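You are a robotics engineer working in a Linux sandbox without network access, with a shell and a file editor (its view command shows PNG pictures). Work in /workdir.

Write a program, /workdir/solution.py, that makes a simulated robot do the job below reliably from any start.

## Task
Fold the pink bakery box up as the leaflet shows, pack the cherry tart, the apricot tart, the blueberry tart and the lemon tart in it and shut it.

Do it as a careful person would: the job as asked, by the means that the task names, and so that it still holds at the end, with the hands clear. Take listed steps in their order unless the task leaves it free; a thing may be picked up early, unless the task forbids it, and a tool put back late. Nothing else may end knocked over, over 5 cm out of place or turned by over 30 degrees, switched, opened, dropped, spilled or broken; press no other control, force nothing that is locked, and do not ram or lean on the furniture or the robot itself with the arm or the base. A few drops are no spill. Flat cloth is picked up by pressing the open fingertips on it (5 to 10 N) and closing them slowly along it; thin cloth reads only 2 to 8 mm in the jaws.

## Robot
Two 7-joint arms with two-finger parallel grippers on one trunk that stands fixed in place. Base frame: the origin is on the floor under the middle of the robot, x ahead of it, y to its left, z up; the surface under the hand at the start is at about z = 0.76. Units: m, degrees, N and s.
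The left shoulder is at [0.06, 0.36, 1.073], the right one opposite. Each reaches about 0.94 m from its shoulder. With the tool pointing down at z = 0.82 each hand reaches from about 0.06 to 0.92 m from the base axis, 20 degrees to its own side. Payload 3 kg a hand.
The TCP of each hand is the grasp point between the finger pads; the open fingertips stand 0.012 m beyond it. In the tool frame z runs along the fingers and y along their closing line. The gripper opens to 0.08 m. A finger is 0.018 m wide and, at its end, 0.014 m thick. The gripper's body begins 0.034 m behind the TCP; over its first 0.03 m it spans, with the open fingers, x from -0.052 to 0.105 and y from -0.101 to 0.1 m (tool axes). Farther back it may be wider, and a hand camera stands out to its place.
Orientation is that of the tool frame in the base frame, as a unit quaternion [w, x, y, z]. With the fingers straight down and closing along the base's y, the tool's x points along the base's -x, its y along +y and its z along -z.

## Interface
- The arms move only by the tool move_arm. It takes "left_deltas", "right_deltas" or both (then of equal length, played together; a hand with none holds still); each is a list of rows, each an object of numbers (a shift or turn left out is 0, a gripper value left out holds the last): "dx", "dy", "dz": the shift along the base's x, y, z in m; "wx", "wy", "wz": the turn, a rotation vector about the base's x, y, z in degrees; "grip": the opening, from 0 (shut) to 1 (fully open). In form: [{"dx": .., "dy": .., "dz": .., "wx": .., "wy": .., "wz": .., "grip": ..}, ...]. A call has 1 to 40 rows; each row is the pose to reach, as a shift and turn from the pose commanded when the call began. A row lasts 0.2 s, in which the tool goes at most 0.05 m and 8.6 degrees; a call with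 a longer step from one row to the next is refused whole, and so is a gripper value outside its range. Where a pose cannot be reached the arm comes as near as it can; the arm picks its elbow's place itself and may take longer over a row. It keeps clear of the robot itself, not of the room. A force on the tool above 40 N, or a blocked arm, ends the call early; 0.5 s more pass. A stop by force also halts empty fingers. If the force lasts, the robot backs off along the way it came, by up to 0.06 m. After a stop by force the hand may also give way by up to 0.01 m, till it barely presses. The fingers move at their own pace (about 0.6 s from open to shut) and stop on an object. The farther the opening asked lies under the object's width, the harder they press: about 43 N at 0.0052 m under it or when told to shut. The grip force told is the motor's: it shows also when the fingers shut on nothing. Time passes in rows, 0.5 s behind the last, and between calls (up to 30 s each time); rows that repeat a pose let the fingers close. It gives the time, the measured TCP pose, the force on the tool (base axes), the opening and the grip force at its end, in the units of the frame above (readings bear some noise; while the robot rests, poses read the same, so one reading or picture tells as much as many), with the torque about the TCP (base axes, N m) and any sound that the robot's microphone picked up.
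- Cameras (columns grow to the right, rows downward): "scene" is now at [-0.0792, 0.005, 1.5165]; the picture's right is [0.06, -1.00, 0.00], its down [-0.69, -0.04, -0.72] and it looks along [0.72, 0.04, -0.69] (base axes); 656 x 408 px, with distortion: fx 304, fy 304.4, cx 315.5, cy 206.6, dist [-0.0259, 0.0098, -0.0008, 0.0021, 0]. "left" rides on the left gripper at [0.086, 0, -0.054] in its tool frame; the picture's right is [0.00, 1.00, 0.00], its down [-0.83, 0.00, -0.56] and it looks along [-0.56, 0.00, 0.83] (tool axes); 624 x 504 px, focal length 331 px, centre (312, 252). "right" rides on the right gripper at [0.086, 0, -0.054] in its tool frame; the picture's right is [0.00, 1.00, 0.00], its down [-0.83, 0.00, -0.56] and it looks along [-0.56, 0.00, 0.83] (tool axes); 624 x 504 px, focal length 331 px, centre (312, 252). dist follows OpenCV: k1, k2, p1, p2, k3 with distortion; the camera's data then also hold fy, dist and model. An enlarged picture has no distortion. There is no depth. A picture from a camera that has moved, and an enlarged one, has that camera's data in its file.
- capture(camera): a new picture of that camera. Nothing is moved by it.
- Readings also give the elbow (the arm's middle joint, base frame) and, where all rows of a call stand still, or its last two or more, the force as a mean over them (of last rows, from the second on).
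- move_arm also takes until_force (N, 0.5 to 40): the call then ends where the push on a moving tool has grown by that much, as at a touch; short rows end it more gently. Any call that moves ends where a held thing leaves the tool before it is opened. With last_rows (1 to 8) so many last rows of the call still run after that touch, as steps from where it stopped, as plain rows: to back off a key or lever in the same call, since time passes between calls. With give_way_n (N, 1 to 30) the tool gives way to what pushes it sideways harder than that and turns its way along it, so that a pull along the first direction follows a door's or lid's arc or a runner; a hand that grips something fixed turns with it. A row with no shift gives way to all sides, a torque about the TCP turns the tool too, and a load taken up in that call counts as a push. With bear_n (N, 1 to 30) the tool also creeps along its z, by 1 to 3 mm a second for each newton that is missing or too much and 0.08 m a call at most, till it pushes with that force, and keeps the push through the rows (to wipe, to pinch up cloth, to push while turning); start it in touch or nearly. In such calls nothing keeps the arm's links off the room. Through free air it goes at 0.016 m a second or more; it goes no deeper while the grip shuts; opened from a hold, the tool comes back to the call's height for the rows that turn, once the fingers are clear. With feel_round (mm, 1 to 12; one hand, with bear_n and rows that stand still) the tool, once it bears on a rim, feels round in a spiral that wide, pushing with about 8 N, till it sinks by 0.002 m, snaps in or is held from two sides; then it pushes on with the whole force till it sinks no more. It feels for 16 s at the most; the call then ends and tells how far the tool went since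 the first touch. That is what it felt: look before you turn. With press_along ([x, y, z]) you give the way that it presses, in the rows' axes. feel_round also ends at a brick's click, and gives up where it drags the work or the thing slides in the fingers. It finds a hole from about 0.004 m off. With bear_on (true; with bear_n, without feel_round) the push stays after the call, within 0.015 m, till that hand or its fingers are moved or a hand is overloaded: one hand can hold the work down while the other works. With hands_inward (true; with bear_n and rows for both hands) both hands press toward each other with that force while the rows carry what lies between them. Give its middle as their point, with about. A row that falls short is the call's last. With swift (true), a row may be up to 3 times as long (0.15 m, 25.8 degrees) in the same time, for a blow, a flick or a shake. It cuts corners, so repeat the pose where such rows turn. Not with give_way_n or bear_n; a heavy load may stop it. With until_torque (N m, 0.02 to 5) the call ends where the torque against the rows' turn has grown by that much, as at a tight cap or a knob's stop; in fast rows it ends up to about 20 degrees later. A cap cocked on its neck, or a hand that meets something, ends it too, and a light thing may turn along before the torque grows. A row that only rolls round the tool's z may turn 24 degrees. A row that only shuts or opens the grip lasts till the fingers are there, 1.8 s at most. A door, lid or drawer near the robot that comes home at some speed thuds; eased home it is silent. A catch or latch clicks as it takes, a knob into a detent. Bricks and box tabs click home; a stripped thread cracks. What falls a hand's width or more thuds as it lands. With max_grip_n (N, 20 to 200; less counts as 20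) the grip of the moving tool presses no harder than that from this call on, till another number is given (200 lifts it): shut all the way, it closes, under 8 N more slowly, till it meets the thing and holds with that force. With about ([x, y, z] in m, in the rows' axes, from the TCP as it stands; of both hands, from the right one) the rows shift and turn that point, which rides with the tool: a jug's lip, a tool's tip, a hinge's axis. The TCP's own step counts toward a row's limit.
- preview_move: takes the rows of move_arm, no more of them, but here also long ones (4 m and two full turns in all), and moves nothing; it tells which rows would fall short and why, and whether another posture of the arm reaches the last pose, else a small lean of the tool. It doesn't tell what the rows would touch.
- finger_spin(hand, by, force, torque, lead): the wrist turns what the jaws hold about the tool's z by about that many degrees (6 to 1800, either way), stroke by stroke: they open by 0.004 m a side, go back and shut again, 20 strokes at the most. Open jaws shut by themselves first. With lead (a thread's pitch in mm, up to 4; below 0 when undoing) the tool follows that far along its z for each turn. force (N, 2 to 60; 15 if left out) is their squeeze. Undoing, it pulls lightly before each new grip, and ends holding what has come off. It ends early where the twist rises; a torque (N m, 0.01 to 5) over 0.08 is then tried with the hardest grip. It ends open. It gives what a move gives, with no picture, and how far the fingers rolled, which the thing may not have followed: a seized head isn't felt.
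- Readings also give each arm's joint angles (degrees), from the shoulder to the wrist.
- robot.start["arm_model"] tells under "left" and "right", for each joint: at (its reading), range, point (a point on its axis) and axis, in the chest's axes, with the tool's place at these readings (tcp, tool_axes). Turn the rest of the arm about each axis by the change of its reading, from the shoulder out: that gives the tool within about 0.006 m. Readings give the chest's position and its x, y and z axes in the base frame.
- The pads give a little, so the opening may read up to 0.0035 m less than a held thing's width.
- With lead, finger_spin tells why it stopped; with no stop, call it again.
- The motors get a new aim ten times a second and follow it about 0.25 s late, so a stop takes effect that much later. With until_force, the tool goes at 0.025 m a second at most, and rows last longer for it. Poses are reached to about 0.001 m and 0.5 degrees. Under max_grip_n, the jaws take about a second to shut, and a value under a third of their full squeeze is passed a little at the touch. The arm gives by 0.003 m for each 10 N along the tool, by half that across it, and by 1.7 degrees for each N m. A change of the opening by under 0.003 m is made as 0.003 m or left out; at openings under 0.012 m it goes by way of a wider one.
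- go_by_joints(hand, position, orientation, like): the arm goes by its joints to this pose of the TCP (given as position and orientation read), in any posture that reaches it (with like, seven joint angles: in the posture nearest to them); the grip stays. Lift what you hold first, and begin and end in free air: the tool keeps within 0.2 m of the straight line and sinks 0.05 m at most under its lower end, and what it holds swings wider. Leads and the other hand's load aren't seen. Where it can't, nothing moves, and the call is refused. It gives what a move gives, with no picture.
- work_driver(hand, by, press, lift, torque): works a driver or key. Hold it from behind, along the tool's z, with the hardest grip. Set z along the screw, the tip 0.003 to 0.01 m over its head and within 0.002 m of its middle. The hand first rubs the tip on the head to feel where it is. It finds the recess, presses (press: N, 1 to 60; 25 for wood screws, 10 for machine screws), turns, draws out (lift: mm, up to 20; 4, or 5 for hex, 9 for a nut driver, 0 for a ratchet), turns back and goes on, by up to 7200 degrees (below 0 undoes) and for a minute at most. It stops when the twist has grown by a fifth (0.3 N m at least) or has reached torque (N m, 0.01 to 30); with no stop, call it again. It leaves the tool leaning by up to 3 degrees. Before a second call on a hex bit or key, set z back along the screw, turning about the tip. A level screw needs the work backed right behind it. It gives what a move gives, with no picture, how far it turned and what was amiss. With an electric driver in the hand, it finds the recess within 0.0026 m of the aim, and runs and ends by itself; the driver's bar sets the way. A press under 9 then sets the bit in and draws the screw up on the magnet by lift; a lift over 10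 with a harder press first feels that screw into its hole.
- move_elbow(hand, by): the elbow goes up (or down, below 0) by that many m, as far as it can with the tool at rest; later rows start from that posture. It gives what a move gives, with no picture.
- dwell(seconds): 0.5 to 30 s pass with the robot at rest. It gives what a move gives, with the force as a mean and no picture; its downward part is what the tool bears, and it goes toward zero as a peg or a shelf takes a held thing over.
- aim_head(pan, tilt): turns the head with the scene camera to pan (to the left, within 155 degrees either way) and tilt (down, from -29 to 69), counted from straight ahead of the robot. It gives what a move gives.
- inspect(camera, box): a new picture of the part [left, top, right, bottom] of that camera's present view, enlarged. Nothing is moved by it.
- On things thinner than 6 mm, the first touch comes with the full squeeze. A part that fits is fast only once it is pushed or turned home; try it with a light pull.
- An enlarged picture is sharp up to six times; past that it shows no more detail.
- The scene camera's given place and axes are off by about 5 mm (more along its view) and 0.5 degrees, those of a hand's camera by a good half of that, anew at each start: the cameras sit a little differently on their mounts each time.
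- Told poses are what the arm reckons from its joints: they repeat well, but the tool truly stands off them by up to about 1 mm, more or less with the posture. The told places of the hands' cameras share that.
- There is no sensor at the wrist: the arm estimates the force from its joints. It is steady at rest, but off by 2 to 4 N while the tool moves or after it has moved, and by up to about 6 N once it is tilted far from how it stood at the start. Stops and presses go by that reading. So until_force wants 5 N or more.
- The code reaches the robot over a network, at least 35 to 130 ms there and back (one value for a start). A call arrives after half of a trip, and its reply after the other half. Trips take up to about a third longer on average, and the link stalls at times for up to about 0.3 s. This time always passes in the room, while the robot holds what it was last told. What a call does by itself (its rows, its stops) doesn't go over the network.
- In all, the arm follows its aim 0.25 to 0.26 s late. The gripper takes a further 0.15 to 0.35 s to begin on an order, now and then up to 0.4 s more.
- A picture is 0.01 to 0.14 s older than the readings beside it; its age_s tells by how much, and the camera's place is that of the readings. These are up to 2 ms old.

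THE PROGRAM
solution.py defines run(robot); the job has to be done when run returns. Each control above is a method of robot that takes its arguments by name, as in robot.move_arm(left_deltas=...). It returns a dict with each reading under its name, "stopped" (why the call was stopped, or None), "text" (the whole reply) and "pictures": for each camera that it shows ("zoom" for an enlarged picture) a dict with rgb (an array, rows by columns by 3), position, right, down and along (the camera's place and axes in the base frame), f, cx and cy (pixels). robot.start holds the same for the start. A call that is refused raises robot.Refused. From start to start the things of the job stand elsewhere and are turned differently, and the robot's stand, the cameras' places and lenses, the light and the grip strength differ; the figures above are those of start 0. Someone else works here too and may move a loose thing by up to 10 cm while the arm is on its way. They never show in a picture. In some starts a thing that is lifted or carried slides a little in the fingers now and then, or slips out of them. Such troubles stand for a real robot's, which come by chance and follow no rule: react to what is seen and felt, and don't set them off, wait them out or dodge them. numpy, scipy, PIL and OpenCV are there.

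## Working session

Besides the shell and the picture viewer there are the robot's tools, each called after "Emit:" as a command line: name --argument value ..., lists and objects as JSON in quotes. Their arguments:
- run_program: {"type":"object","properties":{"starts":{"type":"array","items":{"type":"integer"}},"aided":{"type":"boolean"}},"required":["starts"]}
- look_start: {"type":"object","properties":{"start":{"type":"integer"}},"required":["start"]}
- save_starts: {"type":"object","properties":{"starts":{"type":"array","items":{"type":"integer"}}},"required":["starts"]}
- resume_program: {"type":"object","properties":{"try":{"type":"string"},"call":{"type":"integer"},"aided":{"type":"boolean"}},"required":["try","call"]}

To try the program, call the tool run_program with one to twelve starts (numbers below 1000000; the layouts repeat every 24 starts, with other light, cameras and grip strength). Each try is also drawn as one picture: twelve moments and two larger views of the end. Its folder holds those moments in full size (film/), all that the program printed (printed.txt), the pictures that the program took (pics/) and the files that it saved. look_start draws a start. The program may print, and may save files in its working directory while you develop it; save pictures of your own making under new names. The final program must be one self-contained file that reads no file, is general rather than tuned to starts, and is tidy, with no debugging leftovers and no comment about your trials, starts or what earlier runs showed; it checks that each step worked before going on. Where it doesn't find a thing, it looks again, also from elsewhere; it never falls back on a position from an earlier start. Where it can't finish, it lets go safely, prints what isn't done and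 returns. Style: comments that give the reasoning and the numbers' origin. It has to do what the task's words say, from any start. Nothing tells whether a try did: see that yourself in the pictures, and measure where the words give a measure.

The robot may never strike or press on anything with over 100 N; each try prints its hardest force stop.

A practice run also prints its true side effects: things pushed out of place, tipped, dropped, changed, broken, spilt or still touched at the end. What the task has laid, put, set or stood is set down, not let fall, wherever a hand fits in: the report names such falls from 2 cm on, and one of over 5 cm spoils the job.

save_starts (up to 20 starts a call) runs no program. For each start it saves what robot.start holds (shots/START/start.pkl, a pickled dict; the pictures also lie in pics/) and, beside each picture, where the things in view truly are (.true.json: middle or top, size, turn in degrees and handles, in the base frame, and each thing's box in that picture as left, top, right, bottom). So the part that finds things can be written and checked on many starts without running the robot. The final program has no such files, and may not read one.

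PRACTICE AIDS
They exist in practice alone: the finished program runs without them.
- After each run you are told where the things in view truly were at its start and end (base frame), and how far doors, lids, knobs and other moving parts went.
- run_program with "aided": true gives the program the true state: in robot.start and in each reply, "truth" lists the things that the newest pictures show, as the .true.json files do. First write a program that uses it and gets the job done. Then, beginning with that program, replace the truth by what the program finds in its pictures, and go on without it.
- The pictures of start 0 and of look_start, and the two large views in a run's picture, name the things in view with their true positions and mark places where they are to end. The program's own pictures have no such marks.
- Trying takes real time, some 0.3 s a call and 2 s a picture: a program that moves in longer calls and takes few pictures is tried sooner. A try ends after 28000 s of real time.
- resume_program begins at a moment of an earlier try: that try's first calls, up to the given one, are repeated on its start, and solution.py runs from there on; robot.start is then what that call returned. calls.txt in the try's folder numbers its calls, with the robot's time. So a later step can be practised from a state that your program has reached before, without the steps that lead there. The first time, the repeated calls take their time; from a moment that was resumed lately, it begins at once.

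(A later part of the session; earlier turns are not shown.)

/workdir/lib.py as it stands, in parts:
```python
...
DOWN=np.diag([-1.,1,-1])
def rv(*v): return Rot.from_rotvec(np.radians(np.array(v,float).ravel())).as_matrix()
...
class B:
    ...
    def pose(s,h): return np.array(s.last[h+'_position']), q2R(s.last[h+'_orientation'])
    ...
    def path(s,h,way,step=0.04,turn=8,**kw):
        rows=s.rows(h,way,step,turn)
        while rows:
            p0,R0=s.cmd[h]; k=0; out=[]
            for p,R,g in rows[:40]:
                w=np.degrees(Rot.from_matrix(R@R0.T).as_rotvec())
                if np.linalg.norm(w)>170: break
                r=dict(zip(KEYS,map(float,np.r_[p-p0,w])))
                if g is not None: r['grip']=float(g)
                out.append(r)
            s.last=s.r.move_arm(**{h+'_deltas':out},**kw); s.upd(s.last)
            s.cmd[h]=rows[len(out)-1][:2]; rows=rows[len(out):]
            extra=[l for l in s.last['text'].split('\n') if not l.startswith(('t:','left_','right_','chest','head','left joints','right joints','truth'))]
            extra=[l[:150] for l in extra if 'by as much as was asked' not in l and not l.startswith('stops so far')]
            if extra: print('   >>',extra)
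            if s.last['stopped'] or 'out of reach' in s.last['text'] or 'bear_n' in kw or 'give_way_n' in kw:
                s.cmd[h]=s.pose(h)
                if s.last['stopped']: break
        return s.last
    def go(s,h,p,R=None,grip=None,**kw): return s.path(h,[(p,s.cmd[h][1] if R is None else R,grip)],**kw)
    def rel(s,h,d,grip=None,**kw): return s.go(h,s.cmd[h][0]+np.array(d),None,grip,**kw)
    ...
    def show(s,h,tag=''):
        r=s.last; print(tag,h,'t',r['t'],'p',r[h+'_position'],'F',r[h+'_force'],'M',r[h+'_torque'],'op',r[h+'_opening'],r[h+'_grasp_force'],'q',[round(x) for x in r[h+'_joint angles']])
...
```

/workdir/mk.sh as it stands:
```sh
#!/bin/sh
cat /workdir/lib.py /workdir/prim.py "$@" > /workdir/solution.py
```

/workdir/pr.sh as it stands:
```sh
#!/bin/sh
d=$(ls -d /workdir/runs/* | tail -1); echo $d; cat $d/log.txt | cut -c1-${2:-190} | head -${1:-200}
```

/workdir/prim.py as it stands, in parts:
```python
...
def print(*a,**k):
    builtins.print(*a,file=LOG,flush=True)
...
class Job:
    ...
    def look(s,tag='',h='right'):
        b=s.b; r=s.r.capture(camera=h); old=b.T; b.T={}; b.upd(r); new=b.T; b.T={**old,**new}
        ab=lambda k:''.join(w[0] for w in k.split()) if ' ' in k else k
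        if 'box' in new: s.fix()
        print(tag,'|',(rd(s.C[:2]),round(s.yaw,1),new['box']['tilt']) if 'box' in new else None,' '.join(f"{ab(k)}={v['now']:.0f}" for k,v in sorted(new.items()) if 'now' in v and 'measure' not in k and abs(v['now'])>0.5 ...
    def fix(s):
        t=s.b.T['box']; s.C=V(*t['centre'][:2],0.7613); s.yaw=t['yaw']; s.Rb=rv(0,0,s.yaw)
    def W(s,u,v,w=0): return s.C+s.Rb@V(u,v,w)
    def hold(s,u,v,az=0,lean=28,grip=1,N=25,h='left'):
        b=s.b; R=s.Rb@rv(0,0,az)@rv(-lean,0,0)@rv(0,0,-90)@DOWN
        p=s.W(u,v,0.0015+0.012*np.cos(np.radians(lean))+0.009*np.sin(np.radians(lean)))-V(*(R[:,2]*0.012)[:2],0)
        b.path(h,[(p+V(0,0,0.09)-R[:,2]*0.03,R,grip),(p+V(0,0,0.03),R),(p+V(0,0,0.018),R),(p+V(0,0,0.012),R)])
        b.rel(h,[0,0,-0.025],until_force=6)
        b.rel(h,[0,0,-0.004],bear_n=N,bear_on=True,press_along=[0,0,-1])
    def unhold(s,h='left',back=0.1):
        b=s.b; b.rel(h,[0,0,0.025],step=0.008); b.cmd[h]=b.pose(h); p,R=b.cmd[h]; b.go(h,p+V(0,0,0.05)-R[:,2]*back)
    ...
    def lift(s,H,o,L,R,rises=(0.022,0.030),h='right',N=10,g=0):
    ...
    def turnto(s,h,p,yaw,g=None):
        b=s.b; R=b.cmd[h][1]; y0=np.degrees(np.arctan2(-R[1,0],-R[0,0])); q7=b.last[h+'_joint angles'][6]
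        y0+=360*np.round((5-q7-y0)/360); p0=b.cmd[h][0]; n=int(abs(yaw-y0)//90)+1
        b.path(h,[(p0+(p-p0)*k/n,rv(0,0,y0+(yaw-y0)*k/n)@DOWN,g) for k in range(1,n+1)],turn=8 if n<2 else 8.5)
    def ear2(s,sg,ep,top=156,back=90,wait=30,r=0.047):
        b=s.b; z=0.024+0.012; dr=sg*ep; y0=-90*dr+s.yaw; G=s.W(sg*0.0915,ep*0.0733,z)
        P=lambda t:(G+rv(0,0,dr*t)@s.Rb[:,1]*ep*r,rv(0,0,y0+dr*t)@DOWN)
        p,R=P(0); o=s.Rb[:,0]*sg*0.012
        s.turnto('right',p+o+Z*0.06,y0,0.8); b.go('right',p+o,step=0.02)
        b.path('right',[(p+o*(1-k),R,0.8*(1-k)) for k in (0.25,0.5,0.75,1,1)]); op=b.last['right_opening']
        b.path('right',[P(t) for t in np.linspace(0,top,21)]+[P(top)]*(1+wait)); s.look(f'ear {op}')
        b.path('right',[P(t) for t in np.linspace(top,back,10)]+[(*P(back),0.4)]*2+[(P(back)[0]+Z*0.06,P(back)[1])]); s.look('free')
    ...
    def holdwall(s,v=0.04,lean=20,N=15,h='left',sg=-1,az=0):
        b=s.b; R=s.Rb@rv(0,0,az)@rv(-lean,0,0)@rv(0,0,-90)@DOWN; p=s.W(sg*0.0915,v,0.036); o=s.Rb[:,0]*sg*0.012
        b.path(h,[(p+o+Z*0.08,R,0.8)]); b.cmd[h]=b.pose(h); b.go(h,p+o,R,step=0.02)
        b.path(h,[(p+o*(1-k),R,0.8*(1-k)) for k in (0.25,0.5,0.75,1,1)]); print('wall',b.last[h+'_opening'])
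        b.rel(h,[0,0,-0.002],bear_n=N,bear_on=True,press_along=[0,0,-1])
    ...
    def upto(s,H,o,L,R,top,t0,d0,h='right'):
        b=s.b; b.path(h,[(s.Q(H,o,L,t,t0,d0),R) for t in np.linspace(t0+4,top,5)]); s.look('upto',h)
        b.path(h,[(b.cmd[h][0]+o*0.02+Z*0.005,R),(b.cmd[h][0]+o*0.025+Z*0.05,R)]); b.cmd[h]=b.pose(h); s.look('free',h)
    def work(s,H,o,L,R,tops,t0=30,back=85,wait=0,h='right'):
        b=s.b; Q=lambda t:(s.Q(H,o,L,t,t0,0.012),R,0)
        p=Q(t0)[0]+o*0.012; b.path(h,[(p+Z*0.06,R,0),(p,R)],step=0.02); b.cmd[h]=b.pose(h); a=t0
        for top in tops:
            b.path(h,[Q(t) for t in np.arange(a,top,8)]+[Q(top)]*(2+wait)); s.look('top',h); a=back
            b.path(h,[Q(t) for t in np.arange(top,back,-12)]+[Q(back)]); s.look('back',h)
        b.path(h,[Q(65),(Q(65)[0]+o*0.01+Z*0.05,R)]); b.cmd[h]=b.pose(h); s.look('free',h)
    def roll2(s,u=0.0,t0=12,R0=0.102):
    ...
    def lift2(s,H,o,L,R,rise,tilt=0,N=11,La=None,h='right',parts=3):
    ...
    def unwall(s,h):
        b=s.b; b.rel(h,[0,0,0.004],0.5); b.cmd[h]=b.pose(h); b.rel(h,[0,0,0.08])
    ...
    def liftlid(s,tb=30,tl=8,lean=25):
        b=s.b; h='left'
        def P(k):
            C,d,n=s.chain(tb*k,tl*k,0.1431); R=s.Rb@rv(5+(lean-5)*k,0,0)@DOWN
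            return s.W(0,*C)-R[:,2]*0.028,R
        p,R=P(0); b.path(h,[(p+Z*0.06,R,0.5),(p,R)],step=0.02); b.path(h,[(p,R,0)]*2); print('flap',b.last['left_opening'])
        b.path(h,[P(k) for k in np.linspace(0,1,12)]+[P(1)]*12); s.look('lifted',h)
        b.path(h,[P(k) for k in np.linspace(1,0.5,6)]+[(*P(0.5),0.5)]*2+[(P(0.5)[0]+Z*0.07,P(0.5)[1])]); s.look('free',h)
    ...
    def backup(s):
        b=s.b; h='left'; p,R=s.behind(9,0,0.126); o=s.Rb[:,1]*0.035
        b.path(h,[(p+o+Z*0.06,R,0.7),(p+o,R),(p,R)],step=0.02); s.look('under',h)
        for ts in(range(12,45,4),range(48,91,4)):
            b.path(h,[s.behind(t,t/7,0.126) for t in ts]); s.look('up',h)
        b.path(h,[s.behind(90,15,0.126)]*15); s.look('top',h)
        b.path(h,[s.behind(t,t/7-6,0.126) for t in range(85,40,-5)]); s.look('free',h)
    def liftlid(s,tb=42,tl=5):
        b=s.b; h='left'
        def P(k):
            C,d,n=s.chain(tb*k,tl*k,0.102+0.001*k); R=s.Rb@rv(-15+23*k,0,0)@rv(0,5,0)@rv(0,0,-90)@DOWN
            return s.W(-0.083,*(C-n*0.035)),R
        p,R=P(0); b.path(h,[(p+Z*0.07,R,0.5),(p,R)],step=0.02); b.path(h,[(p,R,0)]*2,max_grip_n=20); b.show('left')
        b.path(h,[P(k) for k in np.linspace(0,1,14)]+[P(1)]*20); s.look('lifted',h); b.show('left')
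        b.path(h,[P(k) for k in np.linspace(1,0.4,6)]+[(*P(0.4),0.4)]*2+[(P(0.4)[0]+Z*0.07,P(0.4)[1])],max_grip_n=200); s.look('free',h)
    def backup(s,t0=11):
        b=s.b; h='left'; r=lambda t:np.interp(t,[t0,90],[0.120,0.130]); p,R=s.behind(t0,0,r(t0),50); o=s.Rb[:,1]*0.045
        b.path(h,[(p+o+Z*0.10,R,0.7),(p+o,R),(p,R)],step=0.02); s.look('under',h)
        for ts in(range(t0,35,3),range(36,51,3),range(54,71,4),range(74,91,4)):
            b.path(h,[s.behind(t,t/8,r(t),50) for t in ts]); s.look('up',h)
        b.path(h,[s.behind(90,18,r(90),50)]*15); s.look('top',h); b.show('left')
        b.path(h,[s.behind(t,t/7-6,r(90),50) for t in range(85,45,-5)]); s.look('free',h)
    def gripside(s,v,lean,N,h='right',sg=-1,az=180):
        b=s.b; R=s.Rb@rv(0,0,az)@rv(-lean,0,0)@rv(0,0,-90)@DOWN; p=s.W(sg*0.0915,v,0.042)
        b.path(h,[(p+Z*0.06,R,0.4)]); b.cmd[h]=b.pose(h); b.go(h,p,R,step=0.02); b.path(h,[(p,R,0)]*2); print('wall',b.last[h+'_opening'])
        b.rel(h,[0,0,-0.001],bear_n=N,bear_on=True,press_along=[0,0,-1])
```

Emit:
resume_program --try "029_start0" --call 85 --aided true

```text
start 0: the program ran to its end; ended at 289 s after 92 calls; force stops 1, the hardest at 73 N; side effects: none; picture: runs/037_start0/film.png
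truly, at the start (base frame, m): pink bakery box middle [0.686, -0.222, 0.761], turned 2.0 degrees; cherry tart middle [0.727, 0.36, 0.774], turned -85.0 degrees; pink bakery box inside top [0.686, -0.22, 0.763], turned 2.0 degrees; apricot tart middle [0.734, 0.272, 0.774], turned -62.0 degrees; blueberry tart middle [0.655, 0.354, 0.774], turned -39.0 degrees; lemon tart middle [0.662, 0.267, 0.774], turned -16.0 degrees; measure button middle [0.657, 0.497, 0.789], slid to -0.0 (shut 0.0, open 0.003); tin tart tray middle [0.695, 0.313, 0.766], turned -85.0 degrees; laser measure middle [0.675, 0.5, 0.773], turned 8.0 degrees; pink bakery box left back ear middle [0.566, -0.124, 0.761], turned to 0.0 degrees (shut 90.0, open 0.0); pink bakery box left side middle [0.569, -0.226, 0.761], turned to -0.0 degrees (shut 90.0, open 0.0); pink bakery box left lid wing middle [0.573, -0.023, 0.761], turned to 0.0 degrees (shut 90.0, open 0.0); pink bakery box back wall middle [0.683, -0.12, 0.761], turned to -0.0 degrees (shut 90.0, open 0.0); pink bakery box lid middle [0.679, -0.023, 0.761], turned to 0.0 degrees (shut 90.0, open 0.0); pink bakery box left front ear middle [0.573, -0.329, 0.761], turned to -0.0 degrees (shut 90.0, open 0.0); pink bakery box lid flap middle [0.676, 0.07, 0.761], turned to 0.0 degrees (shut 90.0, open 0.0)
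truly, at the end (base frame, m): pink bakery box middle [0.654, -0.248, 0.762], turned 1.0 degrees; cherry tart middle [0.727, 0.36, 0.774], turned -85.0 degrees; pink bakery box inside top [0.654, -0.246, 0.763], turned 1.0 degrees; apricot tart middle [0.734, 0.272, 0.774], turned -62.0 degrees; blueberry tart middle [0.655, 0.354, 0.774], turned -39.0 degrees; lemon tart middle [0.662, 0.267, 0.774], turned -16.0 degrees; pink bakery box inner wall middle [0.657, -0.351, 0.832], turned to 1.2 degrees (shut 90.0, open 0.0); pink bakery box left back ear middle [0.585, -0.175, 0.791], turned to 86.9 degrees (shut 90.0, open 0.0); pink bakery box left side middle [0.558, -0.25, 0.787], turned to 80.9 degrees (shut 90.0, open 0.0); pink bakery box wall top middle [0.657, -0.357, 0.804], turned to 51.2 degrees (shut 90.0, open 0.0); pink bakery box front wall middle [0.656, -0.341, 0.781], turned to 49.7 degrees (shut 90.0, open 0.0); pink bakery box left front ear middle [0.589, -0.324, 0.791], turned to 88.0 degrees (shut 90.0, open 0.0); pink bakery box right front ear middle [0.72, -0.32, 0.789], turned to 88.4 degrees (shut 90.0, open 0.0); pink bakery box back wall middle [0.651, -0.146, 0.762], turned to -0.0 degrees (shut 90.0, open 0.0); pink bakery box right side middle [0.748, -0.245, 0.787], turned to 85.3 degrees (shut 90.0, open 0.0); pink bakery box right back ear middle [0.717, -0.172, 0.789], turned to 87.3 degrees (shut 90.0, open 0.0)
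truly, parts that move: measure button slides from 0 (shut) to 3 (open) mm: -0 at the start, -0 to -0 on the way, -0 at the end; pink bakery box left back ear turns from 90 (shut) to 0 (open) degrees: 0 at the start, -7.8 to 147.3 on the way, 86.9 at the end; pink bakery box left side turns from 90 (shut) to 0 (open) degrees: -0 at the start, -0.1 to 141.3 on the way, 80.9 at the end; pink bakery box left lid wing turns from 90 (shut) to 0 (open) degrees: 0 at the start, 0 to 0.1 on the way, 0.1 at the end; pink bakery box back wall turns from 90 (shut) to 0 (open) degrees: -0 at the start, -0.5 to 0.1 on the way, -0 at the end; pink bakery box lid turns from 90 (shut) to 0 (open) degrees: 0 at the start, -0.1 to 0.1 on the way, 0 at the end; pink bakery box left front ear turns from 90 (shut) to 0 (open) degrees: -0 at the start, -7.7 to 148.9 on the way, 88 at the end; pink bakery box lid flap turns from 90 (shut) to 0 (open) degrees: 0 at the start, 0 to 0.5 on the way, 0 at the end
```

```bash
cd /workdir && ./pr.sh; tail -2 runs/037*/calls.txt | cut -c1-200
```

```text
/workdir/runs/037_start0
 | ([0.651, -0.248], 0.0, 0) lbe=-1 ls=80 rbe=-3 rfe=-3 rs=85 F [-0.7, 0.2, 3.6] [-5.4, 2.2, 29.4] t 139.8
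ear 0.0029 | ([0.653, -0.248], 1.0, 0) fw=1 rbe=-3 rfe=150 rs=88 F [-6.4, -0.3, 8.5] [-1.8, 0.2, 23.7] t 163.3
free | ([0.652, -0.248], 1.0, 0) fw=1 lfe=-1 rfe=88 rs=85 F [1.9, 1.2, 3.2] [-1.4, -0.9, 22.9] t 167.1
ear 0.0029 | ([0.651, -0.248], 0.0, 0) fw=1 lbe=-1 lfe=149 ls=87 rfe=88 F [8.1, -2.0, 4.4] [-2.8, 0.2, 24.7] t 185.1
free | ([0.652, -0.249], 1.0, 0) fw=1 lfe=88 ls=81 rfe=88 F [0.9, 0.2, 1.0] [-4.2, 0.4, 26.5] t 189.2
ear 0.0029 | ([0.647, -0.25], 0.0, 0) fw=1 lbe=147 lfe=88 ls=88 rs=85 F [2.9, 8.2, 3.3] [-1.0, -3.0, 25.8] t 207.0
free | ([0.651, -0.25], 0.0, 0) lbe=87 lfe=88 ls=81 rbe=-3 rs=85 F [1.0, 1.4, 2.3] [0.1, -3.3, 24.0] t 210.9
ear 0.0029 | ([0.656, -0.25], 1.0, 0) fw=1 lbe=87 rbe=148 rfe=88 rs=88 F [-1.7, 5.1, 4.5] [0.4, -4.5, 25.3] t 228.7
free | ([0.652, -0.25], 1.0, 0) lbe=87 ls=81 rbe=88 rfe=88 rs=85 F [0.0, 1.1, 3.9] [0.5, -3.9, 24.3] t 232.7
 | ([0.651, -0.249], 1.0, 0) fw=1 lfe=88 rfe=88 F [0.3, 1.9, 3.2] [0.8, -2.4, 0.3] t 237.3
wall 0.0029
 | ([0.652, -0.248], 1.0, 0) lbe=87 lfe=88 ls=90 rbe=87 rfe=88 F [-0.2, 2.0, 0.7] [-5.0, 2.9, 13.1] t 243.7
edge 0.0049
0.017 x 0.0520 | ([0.653, -0.248], 2.0, 0) fw=5 iw=4 lbe=87 lfe=88 ls=90 rbe=87 rfe=88 wt=5 F [2.1, -7.6, 3.1] [-6.0, 5.5, 14.6] t 251.9
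0.034 x 0.0455 | ([0.653, -0.247], 2.0, 0) fw=8 iw=12 lbe=87 lfe=88 ls=91 rbe=87 rfe=88 wt=12 F [3.4, -9.2, 4.1] [-5.7, 6.0, 15.5] t 255.1
0.051 x 0.0332 | ([0.653, -0.247], 2.0, 0) fw=9 iw=14 lbe=87 lfe=88 ls=90 rbe=87 rfe=88 wt=30 F [3.3, -6.0, 6.3] [-5.1, 5.0, 15.8] t 258.2
free | ([0.653, -0.248], 1.0, 0) lbe=87 lfe=88 ls=90 rbe=87 rfe=88 wt=10 F [-0.4, 0.6, 3.3] [-3.8, 3.0, 14.0] t 261.5
0.0353 | ([0.653, -0.248], 2.0, 0) fw=2 iw=9 lbe=87 lfe=88 ls=90 rbe=87 rfe=88 wt=25 F [3.3, -5.3, 4.0] [-3.4, 3.2, 14.8] t 266.0
0.0355 | ([0.653, -0.248], 2.0, 0) fw=11 iw=13 lbe=87 lfe=88 ls=90 rbe=87 rfe=88 wt=34 F [0.8, -3.9, 4.2] [-3.6, 3.2, 13.5] t 267.7
0.0356 | ([0.653, -0.248], 2.0, 0) fw=28 iw=13 lbe=87 lfe=88 ls=90 rbe=87 rfe=88 wt=44 F [2.9, -2.3, 2.8] [-3.6, 3.7, 13.0] t 269.4
0.0358 | ([0.653, -0.248], 2.0, 0) fw=60 iw=12 lbe=87 lfe=88 ls=90 rbe=87 rfe=88 rs=85 wt=51 F [1.7, -0.9, 6.0] [-3.1, 3.0, 14.5] t 271.3
0.0358 | ([0.653, -0.248], 2.0, 0) fw=76 iw=10 lbe=87 lfe=89 ls=90 rbe=87 rfe=88 rs=85 wt=48 F [1.7, -1.6, 6.9] [-3.5, 3.3, 13.4] t 273.3
0.036 | ([0.653, -0.248], 2.0, 0) fw=83 iw=11 lbe=87 lfe=89 ls=90 rbe=87 rfe=89 rs=85 wt=61 F [1.4, -0.5, 5.2] [-3.1, 1.6, 14.3] t 275.3
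0.036 | ([0.653, -0.248], 2.0, 0) fw=83 iw=12 lbe=87 lfe=89 ls=90 rbe=87 rfe=89 rs=88 wt=85 F [1.6, -0.1, 6.4] [-2.5, 3.7, 13.7] t 277.3
0.0358 | ([0.653, -0.248], 2.0, 0) fw=88 iw=9 lbe=87 lfe=90 ls=90 rbe=87 rfe=96 rs=89 wt=86 F [-10.8, -1.6, 33.9] [-2.0, 0.2, 14.3] t 279.3
   >> ['stopped in row 2 (right hand): the force on the tool passed its limit at 73 N (the readings are from after the stop); the commanded pose is now the me']
0.0364 | ([0.655, -0.248], 2.0, 0) fw=89 iw=8 lbe=87 lfe=90 ls=90 rbe=87 rfe=95 rs=89 wt=88 F [0.7, -0.5, 6.6] [-0.9, -0.9, 1.4] t 280.3
(0.0, 31.3) | ([0.655, -0.247], 2.0, 0) fw=80 iw=9 lbe=87 lfe=89 ls=90 rbe=87 rfe=89 rs=89 wt=92 F [1.0, 0.9, 8.4] [-0.6, -0.4, 2.7] t 281.8
(0.0, 31.3) | ([0.655, -0.247], 2.0, 0) fw=80 iw=8 lbe=87 lfe=89 ls=90 rbe=87 rfe=89 rs=89 wt=92 F [0.5, 0.8, 6.7] [0.8, -1.4, 1.7] t 282.8
(0.0, 31.6) | ([0.655, -0.247], 2.0, 0) fw=80 iw=8 lbe=87 lfe=89 ls=90 rbe=87 rfe=89 rs=88 wt=90 F [1.8, 0.5, 5.7] [0.2, 0.9, 1.5] t 283.8
open | ([0.655, -0.247], 2.0, 0) fw=90 iw=6 lbe=87 lfe=90 ls=90 rbe=87 rfe=95 rs=88 wt=83 F [0.8, 0.1, 4.3] [0.3, 1.4, 2.3] t 285.6
up | ([0.654, -0.248], 2.0, 0) fw=50 iw=1 lbe=87 lfe=88 ls=90 rbe=87 rfe=88 rs=85 wt=51 F [0.9, -0.7, 2.4] [1.0, -0.7, 1.1] t 286.8
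 | ([0.654, -0.248], 1.0, 0) fw=50 iw=1 lbe=87 lfe=88 ls=81 rbe=87 rfe=88 rs=85 wt=51 F [1.3, 1.1, 3.3] [0.2, -1.2, -0.3] t 289.3
176 289.3 s move_arm
177 289.4 s capture
```

```bash
cd /workdir && grep -v '^truly' runs/031_start0/printed.txt | cut -c1-190; ls runs/037_start0/pics | grep png | tr '\n' ' '
```

```text
 | ([0.651, -0.248], 1.0, 0) lbe=77 lfe=77 ls=90 rbe=77 rfe=77 F [0.8, -0.1, 1.7] [-4.4, 3.1, 14.1] t 222.9
   >> ['stopped in row 1 (right hand): the force on the tool passed its limit at 40 N (the readings are from after the stop); the commanded pose is now the me']
edge -0.0072
0.017 x 0.0479 | ([0.652, -0.244], 1.0, 0) fw=5 iw=6 lbe=77 lfe=77 ls=90 rbe=77 rfe=77 wt=6 F [3.7, -9.7, 2.1] [-3.7, 8.0, 3.6] t 230.9
0.034 x 0.0427 | ([0.652, -0.244], 2.0, 0) fw=8 iw=12 lbe=77 lfe=77 ls=90 rbe=77 rfe=77 wt=13 F [0.5, -8.5, 5.4] [-3.2, 7.2, 2.7] t 234.1
0.051 x 0.0272 | ([0.652, -0.245], 2.0, 0) fw=6 iw=14 lbe=77 lfe=77 ls=90 rbe=77 rfe=77 wt=40 F [2.8, -6.7, 4.6] [-2.2, 4.3, 2.6] t 237.3
free | ([0.652, -0.248], 1.0, 0) lbe=77 lfe=77 ls=90 rbe=77 rfe=77 wt=16 F [2.0, 1.9, 1.6] [-0.1, -0.3, 1.1] t 240.3
0.0356 | ([0.652, -0.246], 1.0, 0) fw=6 iw=5 lbe=77 lfe=77 ls=90 rbe=77 rfe=77 wt=26 F [2.4, -2.2, 3.0] [-1.7, 3.9, 2.0] t 245.5
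0.0358 | ([0.652, -0.247], 1.0, 0) fw=14 iw=9 lbe=77 lfe=78 ls=89 rbe=77 rfe=77 wt=36 F [0.4, -1.8, 1.6] [-0.9, 2.2, 0.8] t 247.3
0.0356 | ([0.652, -0.247], 2.0, 0) fw=33 iw=10 lbe=77 lfe=84 ls=89 rbe=77 rfe=77 wt=38 F [2.1, -2.2, 3.4] [-1.3, 1.4, 1.5] t 248.9
0.0358 | ([0.652, -0.247], 2.0, 0) fw=67 iw=10 lbe=77 lfe=88 ls=90 rbe=77 rfe=84 rs=80 wt=40 F [0.4, -2.0, 6.1] [-0.7, 0.7, 0.3] t 250.9
0.0358 | ([0.652, -0.247], 2.0, 0) fw=83 iw=8 lbe=77 lfe=89 ls=89 rbe=77 rfe=88 rs=80 wt=36 F [0.7, -2.0, 6.3] [0.0, 0.6, 0.1] t 252.9
0.0362 | ([0.652, -0.247], 2.0, 0) fw=90 iw=15 lbe=77 lfe=90 ls=89 rbe=77 rfe=96 rs=80 wt=44 F [-1.4, 1.3, 8.8] [0.3, 0.6, 0.5] t 254.9
0.0362 | ([0.653, -0.247], 2.0, 0) fw=88 iw=19 lbe=77 lfe=90 ls=89 rbe=77 rfe=95 rs=86 wt=73 F [1.1, 0.6, 6.0] [1.2, -0.7, 1.2] t 256.8
0.036 | ([0.652, -0.247], 2.0, 0) fw=90 iw=20 lbe=77 lfe=90 ls=90 rbe=77 rfe=94 rs=90 wt=96 F [0.4, 0.1, 9.8] [1.0, 0.6, 0.7] t 258.9
0.0266 | ([0.652, -0.247], 1.0, 0) fw=90 iw=50 lbe=77 lfe=90 ls=90 rbe=77 rfe=91 rs=90 wt=98 F [1.5, 0.6, 11.0] [0.8, -0.2, 1.4] t 260.9
0.0194 | ([0.652, -0.248], 1.0, 0) fw=89 iw=68 lbe=77 lfe=90 ls=90 rbe=77 rfe=90 rs=90 wt=93 F [-4.6, 6.7, 16.4] [0.5, -2.2, 0.5] t 262.9
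0.0178 | ([0.652, -0.248], 1.0, 0) fw=89 iw=76 lbe=77 lfe=90 ls=89 rbe=77 rfe=90 rs=89 wt=87 F [-6.1, 7.7, 15.9] [1.2, -3.2, 0.7] t 265.0
open | ([0.652, -0.248], 1.0, 0) fw=87 iw=66 lbe=77 lfe=89 ls=90 rbe=77 rfe=89 rs=89 wt=80 F [0.7, 2.4, 4.8] [0.5, -1.6, 1.6] t 267.5
up | ([0.652, -0.248], 1.0, 0) fw=51 iw=42 lbe=77 lfe=87 ls=90 rbe=77 rfe=83 rs=85 wt=54 F [1.6, 1.4, 3.0] [0.5, -0.7, 0.8] t 268.9
107_right.png 108_right.png 121_right.png 123_right.png 131_right.png 133_right.png 141_right.png 143_right.png 151_right.png 153_right.png 157_right.png 163_right.png 169_right.png 172_right.png 174_right.png 177_right.png 180_right.png 182_right.png 185_right.png 187_right.png 189_right.png 191_right.png 193_right.png 195_right.png 197_right.png 199_right.png 201_right.png 204_right.png 206_right.png 208_right.png 211_right.png 
```

View /workdir/start0/pics/000_scene.png

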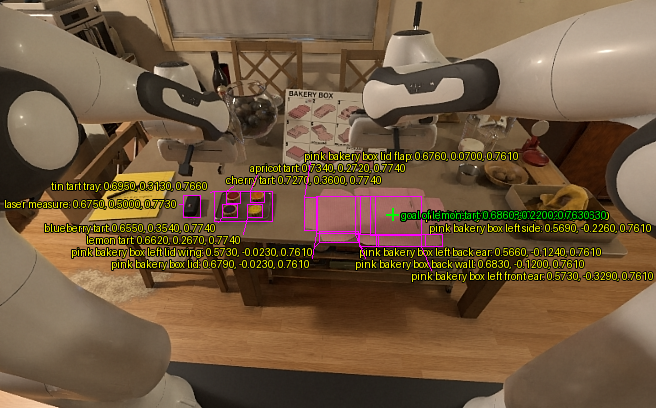

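```bash
cd /workdir
cat > ex/e26.py <<'E'
def run(robot):
    j=Job(robot); b=j.b; j.fix(); W=j.W
    b.go('right',W(0,0,0.03),j.Rb@DOWN,0)
    b.rel('right',[0,0,-0.03],until_force=6); b.rel('right',[0,0,-0.005])
    b.rel("right",[-0.05,-0.03,0],step=0.01)
    b.rel('right',[0,0,0.08]); b.cmd['right']=b.pose('right'); j.look('dragged')
    RR=j.Rb@rv(0,0,90)@DOWN
    b.go('right',W(0.15,-0.06,0.10),RR,0)
    j.hold(0.008,0.05,20); b.show('left')
    for sg in(1,-1):
        H=W(sg*0.0915,-0.055); o=sg*j.Rb[:,0]
        H,th,d0=j.lift(H,o,0.051,RR); j.upto(H,o,0.051,RR,70,th,d0)
        if sg==1: b.path('right',[(W(0.15,-0.13,0.09),RR),(W(-0.15,-0.13,0.09),RR)])
    j.unhold(back=0.02); j.look(); j.hold(0.0,0.17,0,N=30)
    for sg in(-1,1):
        H=W(sg*0.0915,0.03); o=sg*j.Rb[:,0]
        j.work(H,o,0.051,RR,[162],back=88,wait=50)
    j.unhold(back=0.0); j.hold(0.01,0.285,0)
    j.ear2(1,-1,138,78,8); j.ear2(-1,-1,138,78,8); j.ear2(-1,1,162,92); j.ear2(1,1,162,92)
    j.turnto('right',W(0,-0.2,0.12),j.yaw,0); j.unhold(back=0.02); j.look()
    j.holdwall(); j.look()
    H=W(0,-0.1277); o=-j.Rb[:,1]; R=j.Rb@DOWN
    j.lift2(H,o,0.059,R,0.051,tilt=25,La=0.075)
    j.roll2(t0=10)
    j.unwall('left'); j.look()
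E
./mk.sh ex/e26.py
```

```text
(no output)
```

Emit:
run_program --starts '[0]' --aided true

```text
start 0: the program ran to its end; ended at 286 s after 160 calls; force stops 1, the hardest at 45 N; side effects: none; picture: runs/038_start0/film.png
truly, at the start (base frame, m): pink bakery box middle [0.686, -0.222, 0.761], turned 2.0 degrees; cherry tart middle [0.727, 0.36, 0.774], turned -85.0 degrees; pink bakery box inside top [0.686, -0.22, 0.763], turned 2.0 degrees; apricot tart middle [0.734, 0.272, 0.774], turned -62.0 degrees; blueberry tart middle [0.655, 0.354, 0.774], turned -39.0 degrees; lemon tart middle [0.662, 0.267, 0.774], turned -16.0 degrees; measure button middle [0.657, 0.497, 0.789], slid to -0.0 (shut 0.0, open 0.003); tin tart tray middle [0.695, 0.313, 0.766], turned -85.0 degrees; laser measure middle [0.675, 0.5, 0.773], turned 8.0 degrees; pink bakery box left back ear middle [0.566, -0.124, 0.761], turned to 0.0 degrees (shut 90.0, open 0.0); pink bakery box left side middle [0.569, -0.226, 0.761], turned to -0.0 degrees (shut 90.0, open 0.0); pink bakery box left lid wing middle [0.573, -0.023, 0.761], turned to 0.0 degrees (shut 90.0, open 0.0); pink bakery box back wall middle [0.683, -0.12, 0.761], turned to -0.0 degrees (shut 90.0, open 0.0); pink bakery box lid middle [0.679, -0.023, 0.761], turned to 0.0 degrees (shut 90.0, open 0.0); pink bakery box left front ear middle [0.573, -0.329, 0.761], turned to -0.0 degrees (shut 90.0, open 0.0); pink bakery box lid flap middle [0.676, 0.07, 0.761], turned to 0.0 degrees (shut 90.0, open 0.0)
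truly, at the end (base frame, m): pink bakery box middle [0.652, -0.25, 0.762], turned 0.0 degrees; cherry tart middle [0.727, 0.36, 0.774], turned -85.0 degrees; pink bakery box inside top [0.652, -0.248, 0.763], turned 0.0 degrees; apricot tart middle [0.734, 0.272, 0.774], turned -62.0 degrees; blueberry tart middle [0.655, 0.354, 0.774], turned -39.0 degrees; lemon tart middle [0.662, 0.267, 0.774], turned -16.0 degrees; pink bakery box inner wall middle [0.652, -0.354, 0.831], turned to 1.2 degrees (shut 90.0, open 0.0); pink bakery box left side middle [0.56, -0.25, 0.787], turned to 89.1 degrees (shut 90.0, open 0.0); pink bakery box left back ear middle [0.588, -0.176, 0.787], turned to 88.5 degrees (shut 90.0, open 0.0); pink bakery box wall top middle [0.652, -0.36, 0.803], turned to 52.6 degrees (shut 90.0, open 0.0); pink bakery box front wall middle [0.652, -0.344, 0.781], turned to 48.0 degrees (shut 90.0, open 0.0); pink bakery box left front ear middle [0.59, -0.325, 0.787], turned to 86.2 degrees (shut 90.0, open 0.0); pink bakery box right front ear middle [0.715, -0.325, 0.788], turned to 85.7 degrees (shut 90.0, open 0.0); pink bakery box back wall middle [0.652, -0.148, 0.762], turned to -0.0 degrees (shut 90.0, open 0.0); pink bakery box right side middle [0.744, -0.25, 0.787], turned to 88.5 degrees (shut 90.0, open 0.0); pink bakery box right back ear middle [0.715, -0.175, 0.788], turned to 87.7 degrees (shut 90.0, open 0.0)
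truly, parts that move: measure button slides from 0 (shut) to 3 (open) mm: -0 at the start, -0 to -0 on the way, -0 at the end; pink bakery box left back ear turns from 90 (shut) to 0 (open) degrees: 0 at the start, -47.2 to 149.5 on the way, 88.5 at the end; pink bakery box left side turns from 90 (shut) to 0 (open) degrees: -0 at the start, -0.1 to 153.1 on the way, 89.1 at the end; pink bakery box left lid wing turns from 90 (shut) to 0 (open) degrees: 0 at the start, 0 to 0.1 on the way, 0.1 at the end; pink bakery box back wall turns from 90 (shut) to 0 (open) degrees: -0 at the start, -0.2 to 0.1 on the way, -0 at the end; pink bakery box lid turns from 90 (shut) to 0 (open) degrees: 0 at the start, 0 to 0 on the way, 0 at the end; pink bakery box left front ear turns from 90 (shut) to 0 (open) degrees: -0 at the start, -46.8 to 137.8 on the way, 86.2 at the end; pink bakery box lid flap turns from 90 (shut) to 0 (open) degrees: 0 at the start, 0 to 0.1 on the way, -0 at the end
```

```bash
cd /workdir && ./pr.sh 200 150; tail -2 runs/038*/calls.txt | cut -c1-200
```

```text
/workdir/runs/038_start0
dragged | ([0.646, -0.247], -1.0, 0)  F [1.8, -0.7, 0.4] [-1.0, -0.3, 0.5] t 8.1
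 left t 18.1 p [0.6536, -0.1926, 0.7775] F [-5.9, 1.3, 15.9] M [0.22, -0.07, -0.25] op 0.0799 0.2 q [27, 65, 21, 73, -4, 21, -36]
z0 0.7716 edge 0.0003 th 26 | ([0.646, -0.249], -1.0, 0) rs=25 F [6.2, -2.1, -0.1] [-7.3, 1.2, 24.5] t 30.2
z0 0.7715 edge -0.0008 th 42 | ([0.646, -0.249], -1.0, 0) rs=42 F [5.4, -2.3, 0.4] [-5.8, -0.1, 23.7] t 43.9
upto | ([0.646, -0.249], -1.0, 0) rs=68 F [5.3, -2.0, 1.6] [-5.5, -0.2, 23.2] t 45.7
free | ([0.646, -0.249], -1.0, 0) rs=31 F [0.6, -0.7, 1.3] [-7.1, 1.6, 25.2] t 47.2
z0 0.7710 edge -0.0014 th 37 | ([0.651, -0.249], 0.0, 0) ls=24 rs=31 F [-7.3, -2.6, 1.0] [0.7, -2.2, 24.6] t 62.9
z0 0.7704 edge -0.0056 th 52 | ([0.652, -0.248], 0.0, 0) ls=43 rs=31 F [-6.7, -1.3, 2.1] [2.2, -2.1, 24.6] t 77.2
upto | ([0.652, -0.248], 0.0, 0) ls=63 rs=31 F [-5.1, 1.4, 2.5] [2.0, -2.4, 24.6] t 79.0
free | ([0.652, -0.248], 0.0, 0) ls=29 rs=31 F [1.1, 0.7, 2.7] [1.9, -2.2, 24.3] t 80.3
 | ([0.648, -0.247], 0.0, 0) ls=29 rs=31 F [1.9, 0.2, 3.5] [-0.7, -0.9, 1.0] t 83.1
top | ([0.652, -0.248], 0.0, 0) lbe=-47 lfe=-47 ls=153 F [-2.8, -1.9, 12.5] [-4.0, 1.3, 30.7] t 105.5
back | ([0.652, -0.248], 0.0, 0) lbe=-22 lfe=-22 ls=90 F [2.5, 0.2, 3.4] [-5.3, 2.3, 32.0] t 107.9
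free | ([0.652, -0.248], 0.0, 0) lbe=-22 lfe=-22 ls=90 rs=31 F [0.3, 0.5, 3.4] [-4.9, 2.2, 31.8] t 109.5
top | ([0.652, -0.248], 0.0, 0) lbe=-22 rbe=-32 rfe=-31 rs=149 F [6.4, -2.4, 13.0] [-3.9, 1.5, 31.1] t 129.2
back | ([0.652, -0.248], 0.0, 0) lbe=-22 rbe=-14 rfe=-14 rs=88 F [-0.2, -2.2, 1.2] [-4.7, 1.6, 31.6] t 131.6
free | ([0.652, -0.248], 0.0, 0) lbe=-22 ls=90 rbe=-14 rfe=-14 rs=88 F [1.6, 0.2, 4.6] [-3.7, 1.8, 29.5] t 133.7
ear 0.0029 | ([0.651, -0.249], 0.0, 0) rbe=-14 rfe=139 rs=90 F [-0.7, -0.5, 3.5] [-4.9, -0.1, 24.0] t 152.9
free | ([0.652, -0.249], 0.0, 0) lfe=-22 rfe=76 rs=89 F [0.2, 1.7, 2.5] [-5.1, 0.6, 24.6] t 157.0
ear 0.0029 | ([0.652, -0.249], 0.0, 0) lbe=-22 lfe=138 ls=90 rfe=76 F [0.7, -4.2, 6.4] [-4.4, 0.2, 23.9] t 170.6
free | ([0.652, -0.249], 0.0, 0) lfe=76 ls=90 rfe=76 F [0.2, -0.8, 2.9] [-3.4, 0.8, 25.1] t 174.5
ear 0.0029 | ([0.642, -0.25], -2.0, 0) lbe=150 lfe=76 ls=88 rs=89 F [1.6, 4.9, 7.7] [-1.0, -2.9, 23.8] t 196.5
free | ([0.647, -0.249], -1.0, 0) lbe=88 lfe=76 ls=90 rbe=-14 rs=89 F [-0.6, -0.4, 1.2] [0.6, -1.8, 23.0] t 200.4
ear 0.0029 | ([0.657, -0.251], 1.0, 0) lbe=88 rbe=148 rfe=76 rs=88 F [-1.5, 5.4, 2.8] [-0.2, -4.7, 25.4] t 222.2
free | ([0.65, -0.251], 0.0, 0) lbe=88 ls=90 rbe=88 rfe=76 rs=89 F [0.1, 1.0, 1.7] [-0.6, -3.5, 24.6] t 226.1
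 | ([0.649, -0.249], 0.0, 0) lfe=76 rfe=76 F [1.0, 1.2, 0.8] [0.3, 0.1, -0.7] t 230.8
wall 0.0029
 | ([0.649, -0.251], 0.0, 0) lbe=88 lfe=76 ls=90 rbe=88 rfe=76 F [-0.4, 1.3, 2.1] [-3.5, 0.8, 11.9] t 238.9
edge -0.0038
0.017 x 0.0506 | ([0.65, -0.249], 0.0, 0) fw=5 iw=4 lbe=88 lfe=76 ls=90 rbe=88 rfe=76 wt=5 F [3.3, -9.2, 3.8] [-3.9, 3.2, 14.9] t 248.7
0.034 x 0.0438 | ([0.65, -0.249], 0.0, 0) fw=8 iw=12 lbe=88 lfe=76 ls=90 rbe=88 rfe=76 wt=12 F [4.4, -8.9, 5.1] [-4.1, 4.5, 16.3] t 251.9
0.051 x 0.0286 | ([0.65, -0.249], 0.0, 0) fw=7 iw=14 lbe=88 lfe=76 ls=90 rbe=88 rfe=76 wt=37 F [3.0, -5.5, 5.7] [-3.7, 4.1, 14.8] t 255.0
free | ([0.65, -0.25], 0.0, 0) lbe=88 lfe=76 ls=90 rbe=88 rfe=76 wt=14 F [0.4, 1.2, 3.5] [-2.9, 2.4, 14.1] t 258.2
0.0355 | ([0.65, -0.25], 0.0, 0) fw=4 iw=7 lbe=88 lfe=76 ls=90 rbe=88 rfe=76 wt=28 F [1.7, -3.4, 2.6] [-2.0, 1.3, 12.8] t 262.7
0.0356 | ([0.65, -0.25], 0.0, 0) fw=13 iw=11 lbe=88 lfe=76 ls=89 rbe=88 rfe=76 wt=36 F [2.0, -2.2, 1.6] [-4.7, 3.9, 15.0] t 264.5
0.0356 | ([0.651, -0.25], 0.0, 0) fw=25 iw=12 lbe=88 lfe=78 ls=87 rbe=88 rfe=77 wt=50 F [0.4, -3.0, 0.5] [-5.1, 2.9, 14.1] t 266.1
0.0358 | ([0.652, -0.25], 0.0, 0) fw=58 iw=11 lbe=88 lfe=87 ls=89 rbe=88 rfe=82 rs=81 wt=54 F [1.5, -3.6, 5.8] [-0.3, 0.7, 14.2] t 268.1
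0.0358 | ([0.652, -0.25], 0.0, 0) fw=74 iw=9 lbe=88 lfe=88 ls=89 rbe=88 rfe=86 rs=81 wt=50 F [2.0, -2.4, 5.2] [-0.5, 1.2, 15.4] t 270.1
0.036 | ([0.652, -0.25], 0.0, 0) fw=81 iw=12 lbe=88 lfe=89 ls=89 rbe=88 rfe=89 rs=81 wt=62 F [-0.8, 0.3, 8.0] [-0.6, 2.0, 14.2] t 272.1
0.036 | ([0.652, -0.25], 0.0, 0) fw=82 iw=12 lbe=88 lfe=89 ls=89 rbe=88 rfe=90 rs=88 wt=86 F [0.3, 1.3, 7.7] [-0.2, 1.3, 14.3] t 274.1
0.036 | ([0.652, -0.25], 0.0, 0) fw=87 iw=7 lbe=88 lfe=89 ls=89 rbe=88 rfe=92 rs=89 wt=89 F [-13.1, -1.1, 35.4] [0.1, 1.4, 14.8] t 276.1
   >> ['stopped in row 2 (right hand): the force on the tool passed its limit at 45 N (the readings are from after the stop); the commanded pose is no
0.036 | ([0.653, -0.249], 0.0, 0) fw=85 iw=7 lbe=88 lfe=89 ls=89 rbe=88 rfe=89 rs=89 wt=90 F [-0.4, -0.3, 6.2] [-0.5, 2.3, 2.0] t 277.2
(0.0, 33.3) | ([0.653, -0.251], 0.0, 0) fw=75 iw=10 lbe=88 lfe=89 ls=89 rbe=88 rfe=89 rs=89 wt=93 F [0.8, 1.4, 5.9] [0.1, -1.6, 1.2] t 278.7
(0.0, 33.5) | ([0.653, -0.251], 0.0, 0) fw=74 iw=10 lbe=88 lfe=88 ls=89 rbe=88 rfe=88 rs=89 wt=93 F [0.5, 2.0, 4.8] [0.8, -1.2, -0.5] t 279.7
(0.0, 33.3) | ([0.653, -0.251], 0.0, 0) fw=73 iw=8 lbe=88 lfe=88 ls=89 rbe=88 rfe=88 rs=89 wt=93 F [0.6, 0.4, 3.9] [0.3, -1.2, 1.6] t 280.7
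open | ([0.653, -0.25], 0.0, 0) fw=89 iw=6 lbe=88 lfe=90 ls=89 rbe=88 rfe=90 rs=89 wt=83 F [0.5, -0.3, 3.2] [0.1, -0.9, 2.2] t 282.5
up | ([0.653, -0.25], 0.0, 0) fw=48 iw=1 lbe=88 lfe=86 ls=89 rbe=88 rfe=86 rs=88 wt=53 F [1.1, -0.5, 2.2] [-0.2, 0.1, 1.0] t 283.6
 | ([0.652, -0.25], 0.0, 0) fw=48 iw=1 lbe=88 lfe=86 ls=89 rbe=88 rfe=86 rs=88 wt=53 F [1.7, -1.1, 2.1] [0.4, -0.8, -0.3] t 286.2
159 286.2 s move_arm
160 286.3 s capture
```

```bash
cd /workdir
grep -n "258\.\|230\.8" runs/038_start0/calls.txt
python3 - <<'E'
s=open('prim.py').read()
s+='''    def roll2(s,u=0.0,t0=10,R0=0.102):
        b=s.b; R=s.Rb@DOWN; g=0.036
        def at(v,z,g): return s.W(u,v-g/2,z+0.012),R,g/0.08   # v: pad of the inner finger, z: tips
        def tip(t):
            a=np.radians(t); return at(-0.0765-R0*np.cos(a)-0.0015*np.sin(a)-0.0135,R0*np.sin(a)-0.014,g)
        def top(t):
            a=np.radians(t); r=np.interp(t,[90,130],[0.037,0.043]); return at(-0.0765-r*np.cos(a)-0.0015*np.sin(a)-0.0135,0.0512+r*np.sin(a)-0.0015*np.cos(a),np.interp(t,[150,180],[g,0.05]))
        def down(t):
            a=np.radians(t); r=np.interp(t,[0,60],[0.030,0.038]); v=-0.0697+r*np.cos(a)+0.0015*np.sin(a)
            return at(v,0.0512-r*np.sin(a)+0.0015*np.cos(a),v+np.interp(t,[20,40],[0.092,0.0785]))
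        p=tip(t0)[0]-s.Rb[:,1]*0.015
        b.path('right',[(p+Z*0.06,R,g/0.08),(p,R)],step=0.02); b.cmd['right']=b.pose('right')
        sq=lambda v,z:at(v,z,v+0.0785)
        for way in([tip(t) for t in np.arange(t0,25,1.5)]+[tip(t) for t in range(27,41,3)]+[tip(t) for t in range(45,91,5)],[top(t) for t in range(95,181,5)],
            [down(t) for t in range(0,21,4)],[down(t) for t in range(24,41,4)],[down(t) for t in range(44,61,4)],[sq(-0.055,0.019),sq(-0.060,0.019),sq(-0.065,0.020)],[sq(-0.0735,0.022)]*2):
            b.path('right',way); s.look(b.last['right_opening'])
            if b.last['stopped']: break
        for k in range(4):
            b.rel('right',[0,0,0.0015],0); s.look((b.last['right_opening'],b.last['right_grasp_force']))
        b.path('right',[(*b.cmd['right'],0.5)]*2); s.look('open'); b.rel('right',[0,0,0.08]); s.look('up')
'''
open('prim.py','w').write(s)
l=open('lib.py').read()
l=l.replace("""            if extra: print('   >>',extra)""","""            if extra: print('   >>',[e[:110] for e in extra])""")
open('lib.py','w').write(l)
E
cat > ex/e27.py <<'E'
def run(robot):
    j=Job(robot); b=j.b; j.look(); W=j.W
    j.roll2(t0=10)
    j.unwall('left'); j.look()
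    RR=j.Rb@rv(0,0,90)@DOWN
    j.hold(0.0,0.258,0,lean=30,grip=0.6); b.show('left')
    j.turnto('right',W(0.14,0.1,0.12),j.yaw+90,0)
    for sg in(1,-1):
        H=W(sg*0.087,0.192); o=sg*j.Rb[:,0]
        H,th,d0=j.lift(H,o,0.043,RR,rises=(0.019,0.026)); j.upto(H,o,0.043,RR,70,th,d0)
        j.work(H,o,0.043,RR,[160],back=85,wait=25)
        if sg==1: b.path('right',[(W(0.13,0.13,0.12),RR),(W(-0.14,0.13,0.12),RR)])
    b.go('right',W(-0.1,0.0,0.14)); j.unhold(back=0.02); j.look()
    RL=j.Rb@DOWN
    b.go('left',W(0.04,0.36,0.12),RL,0.5)
    j.hold(-0.02,0.16,180,lean=6,h='right',N=28,grip=0.4)
    H=W(0.04,0.2708); o=j.Rb[:,1]
    H,th,d0=j.lift(H,o,0.042,RL,rises=(0.019,0.026),h='left',g=0.04); j.upto(H,o,0.042,RL,70,th,d0,h='left')
    j.unhold('right',back=0.02); j.look()
    j.gripside(-0.038,30,24); j.look()
    j.work(W(0,0.2708),o,0.042,RL,[165],back=85,wait=25,h='left')
    j.liftlid(); j.backup()
E
./mk.sh ex/e27.py
```

```text
109:109 230.8 s move_arm
127:127 258.2 s move_arm
128:128 258.5 s capture
```

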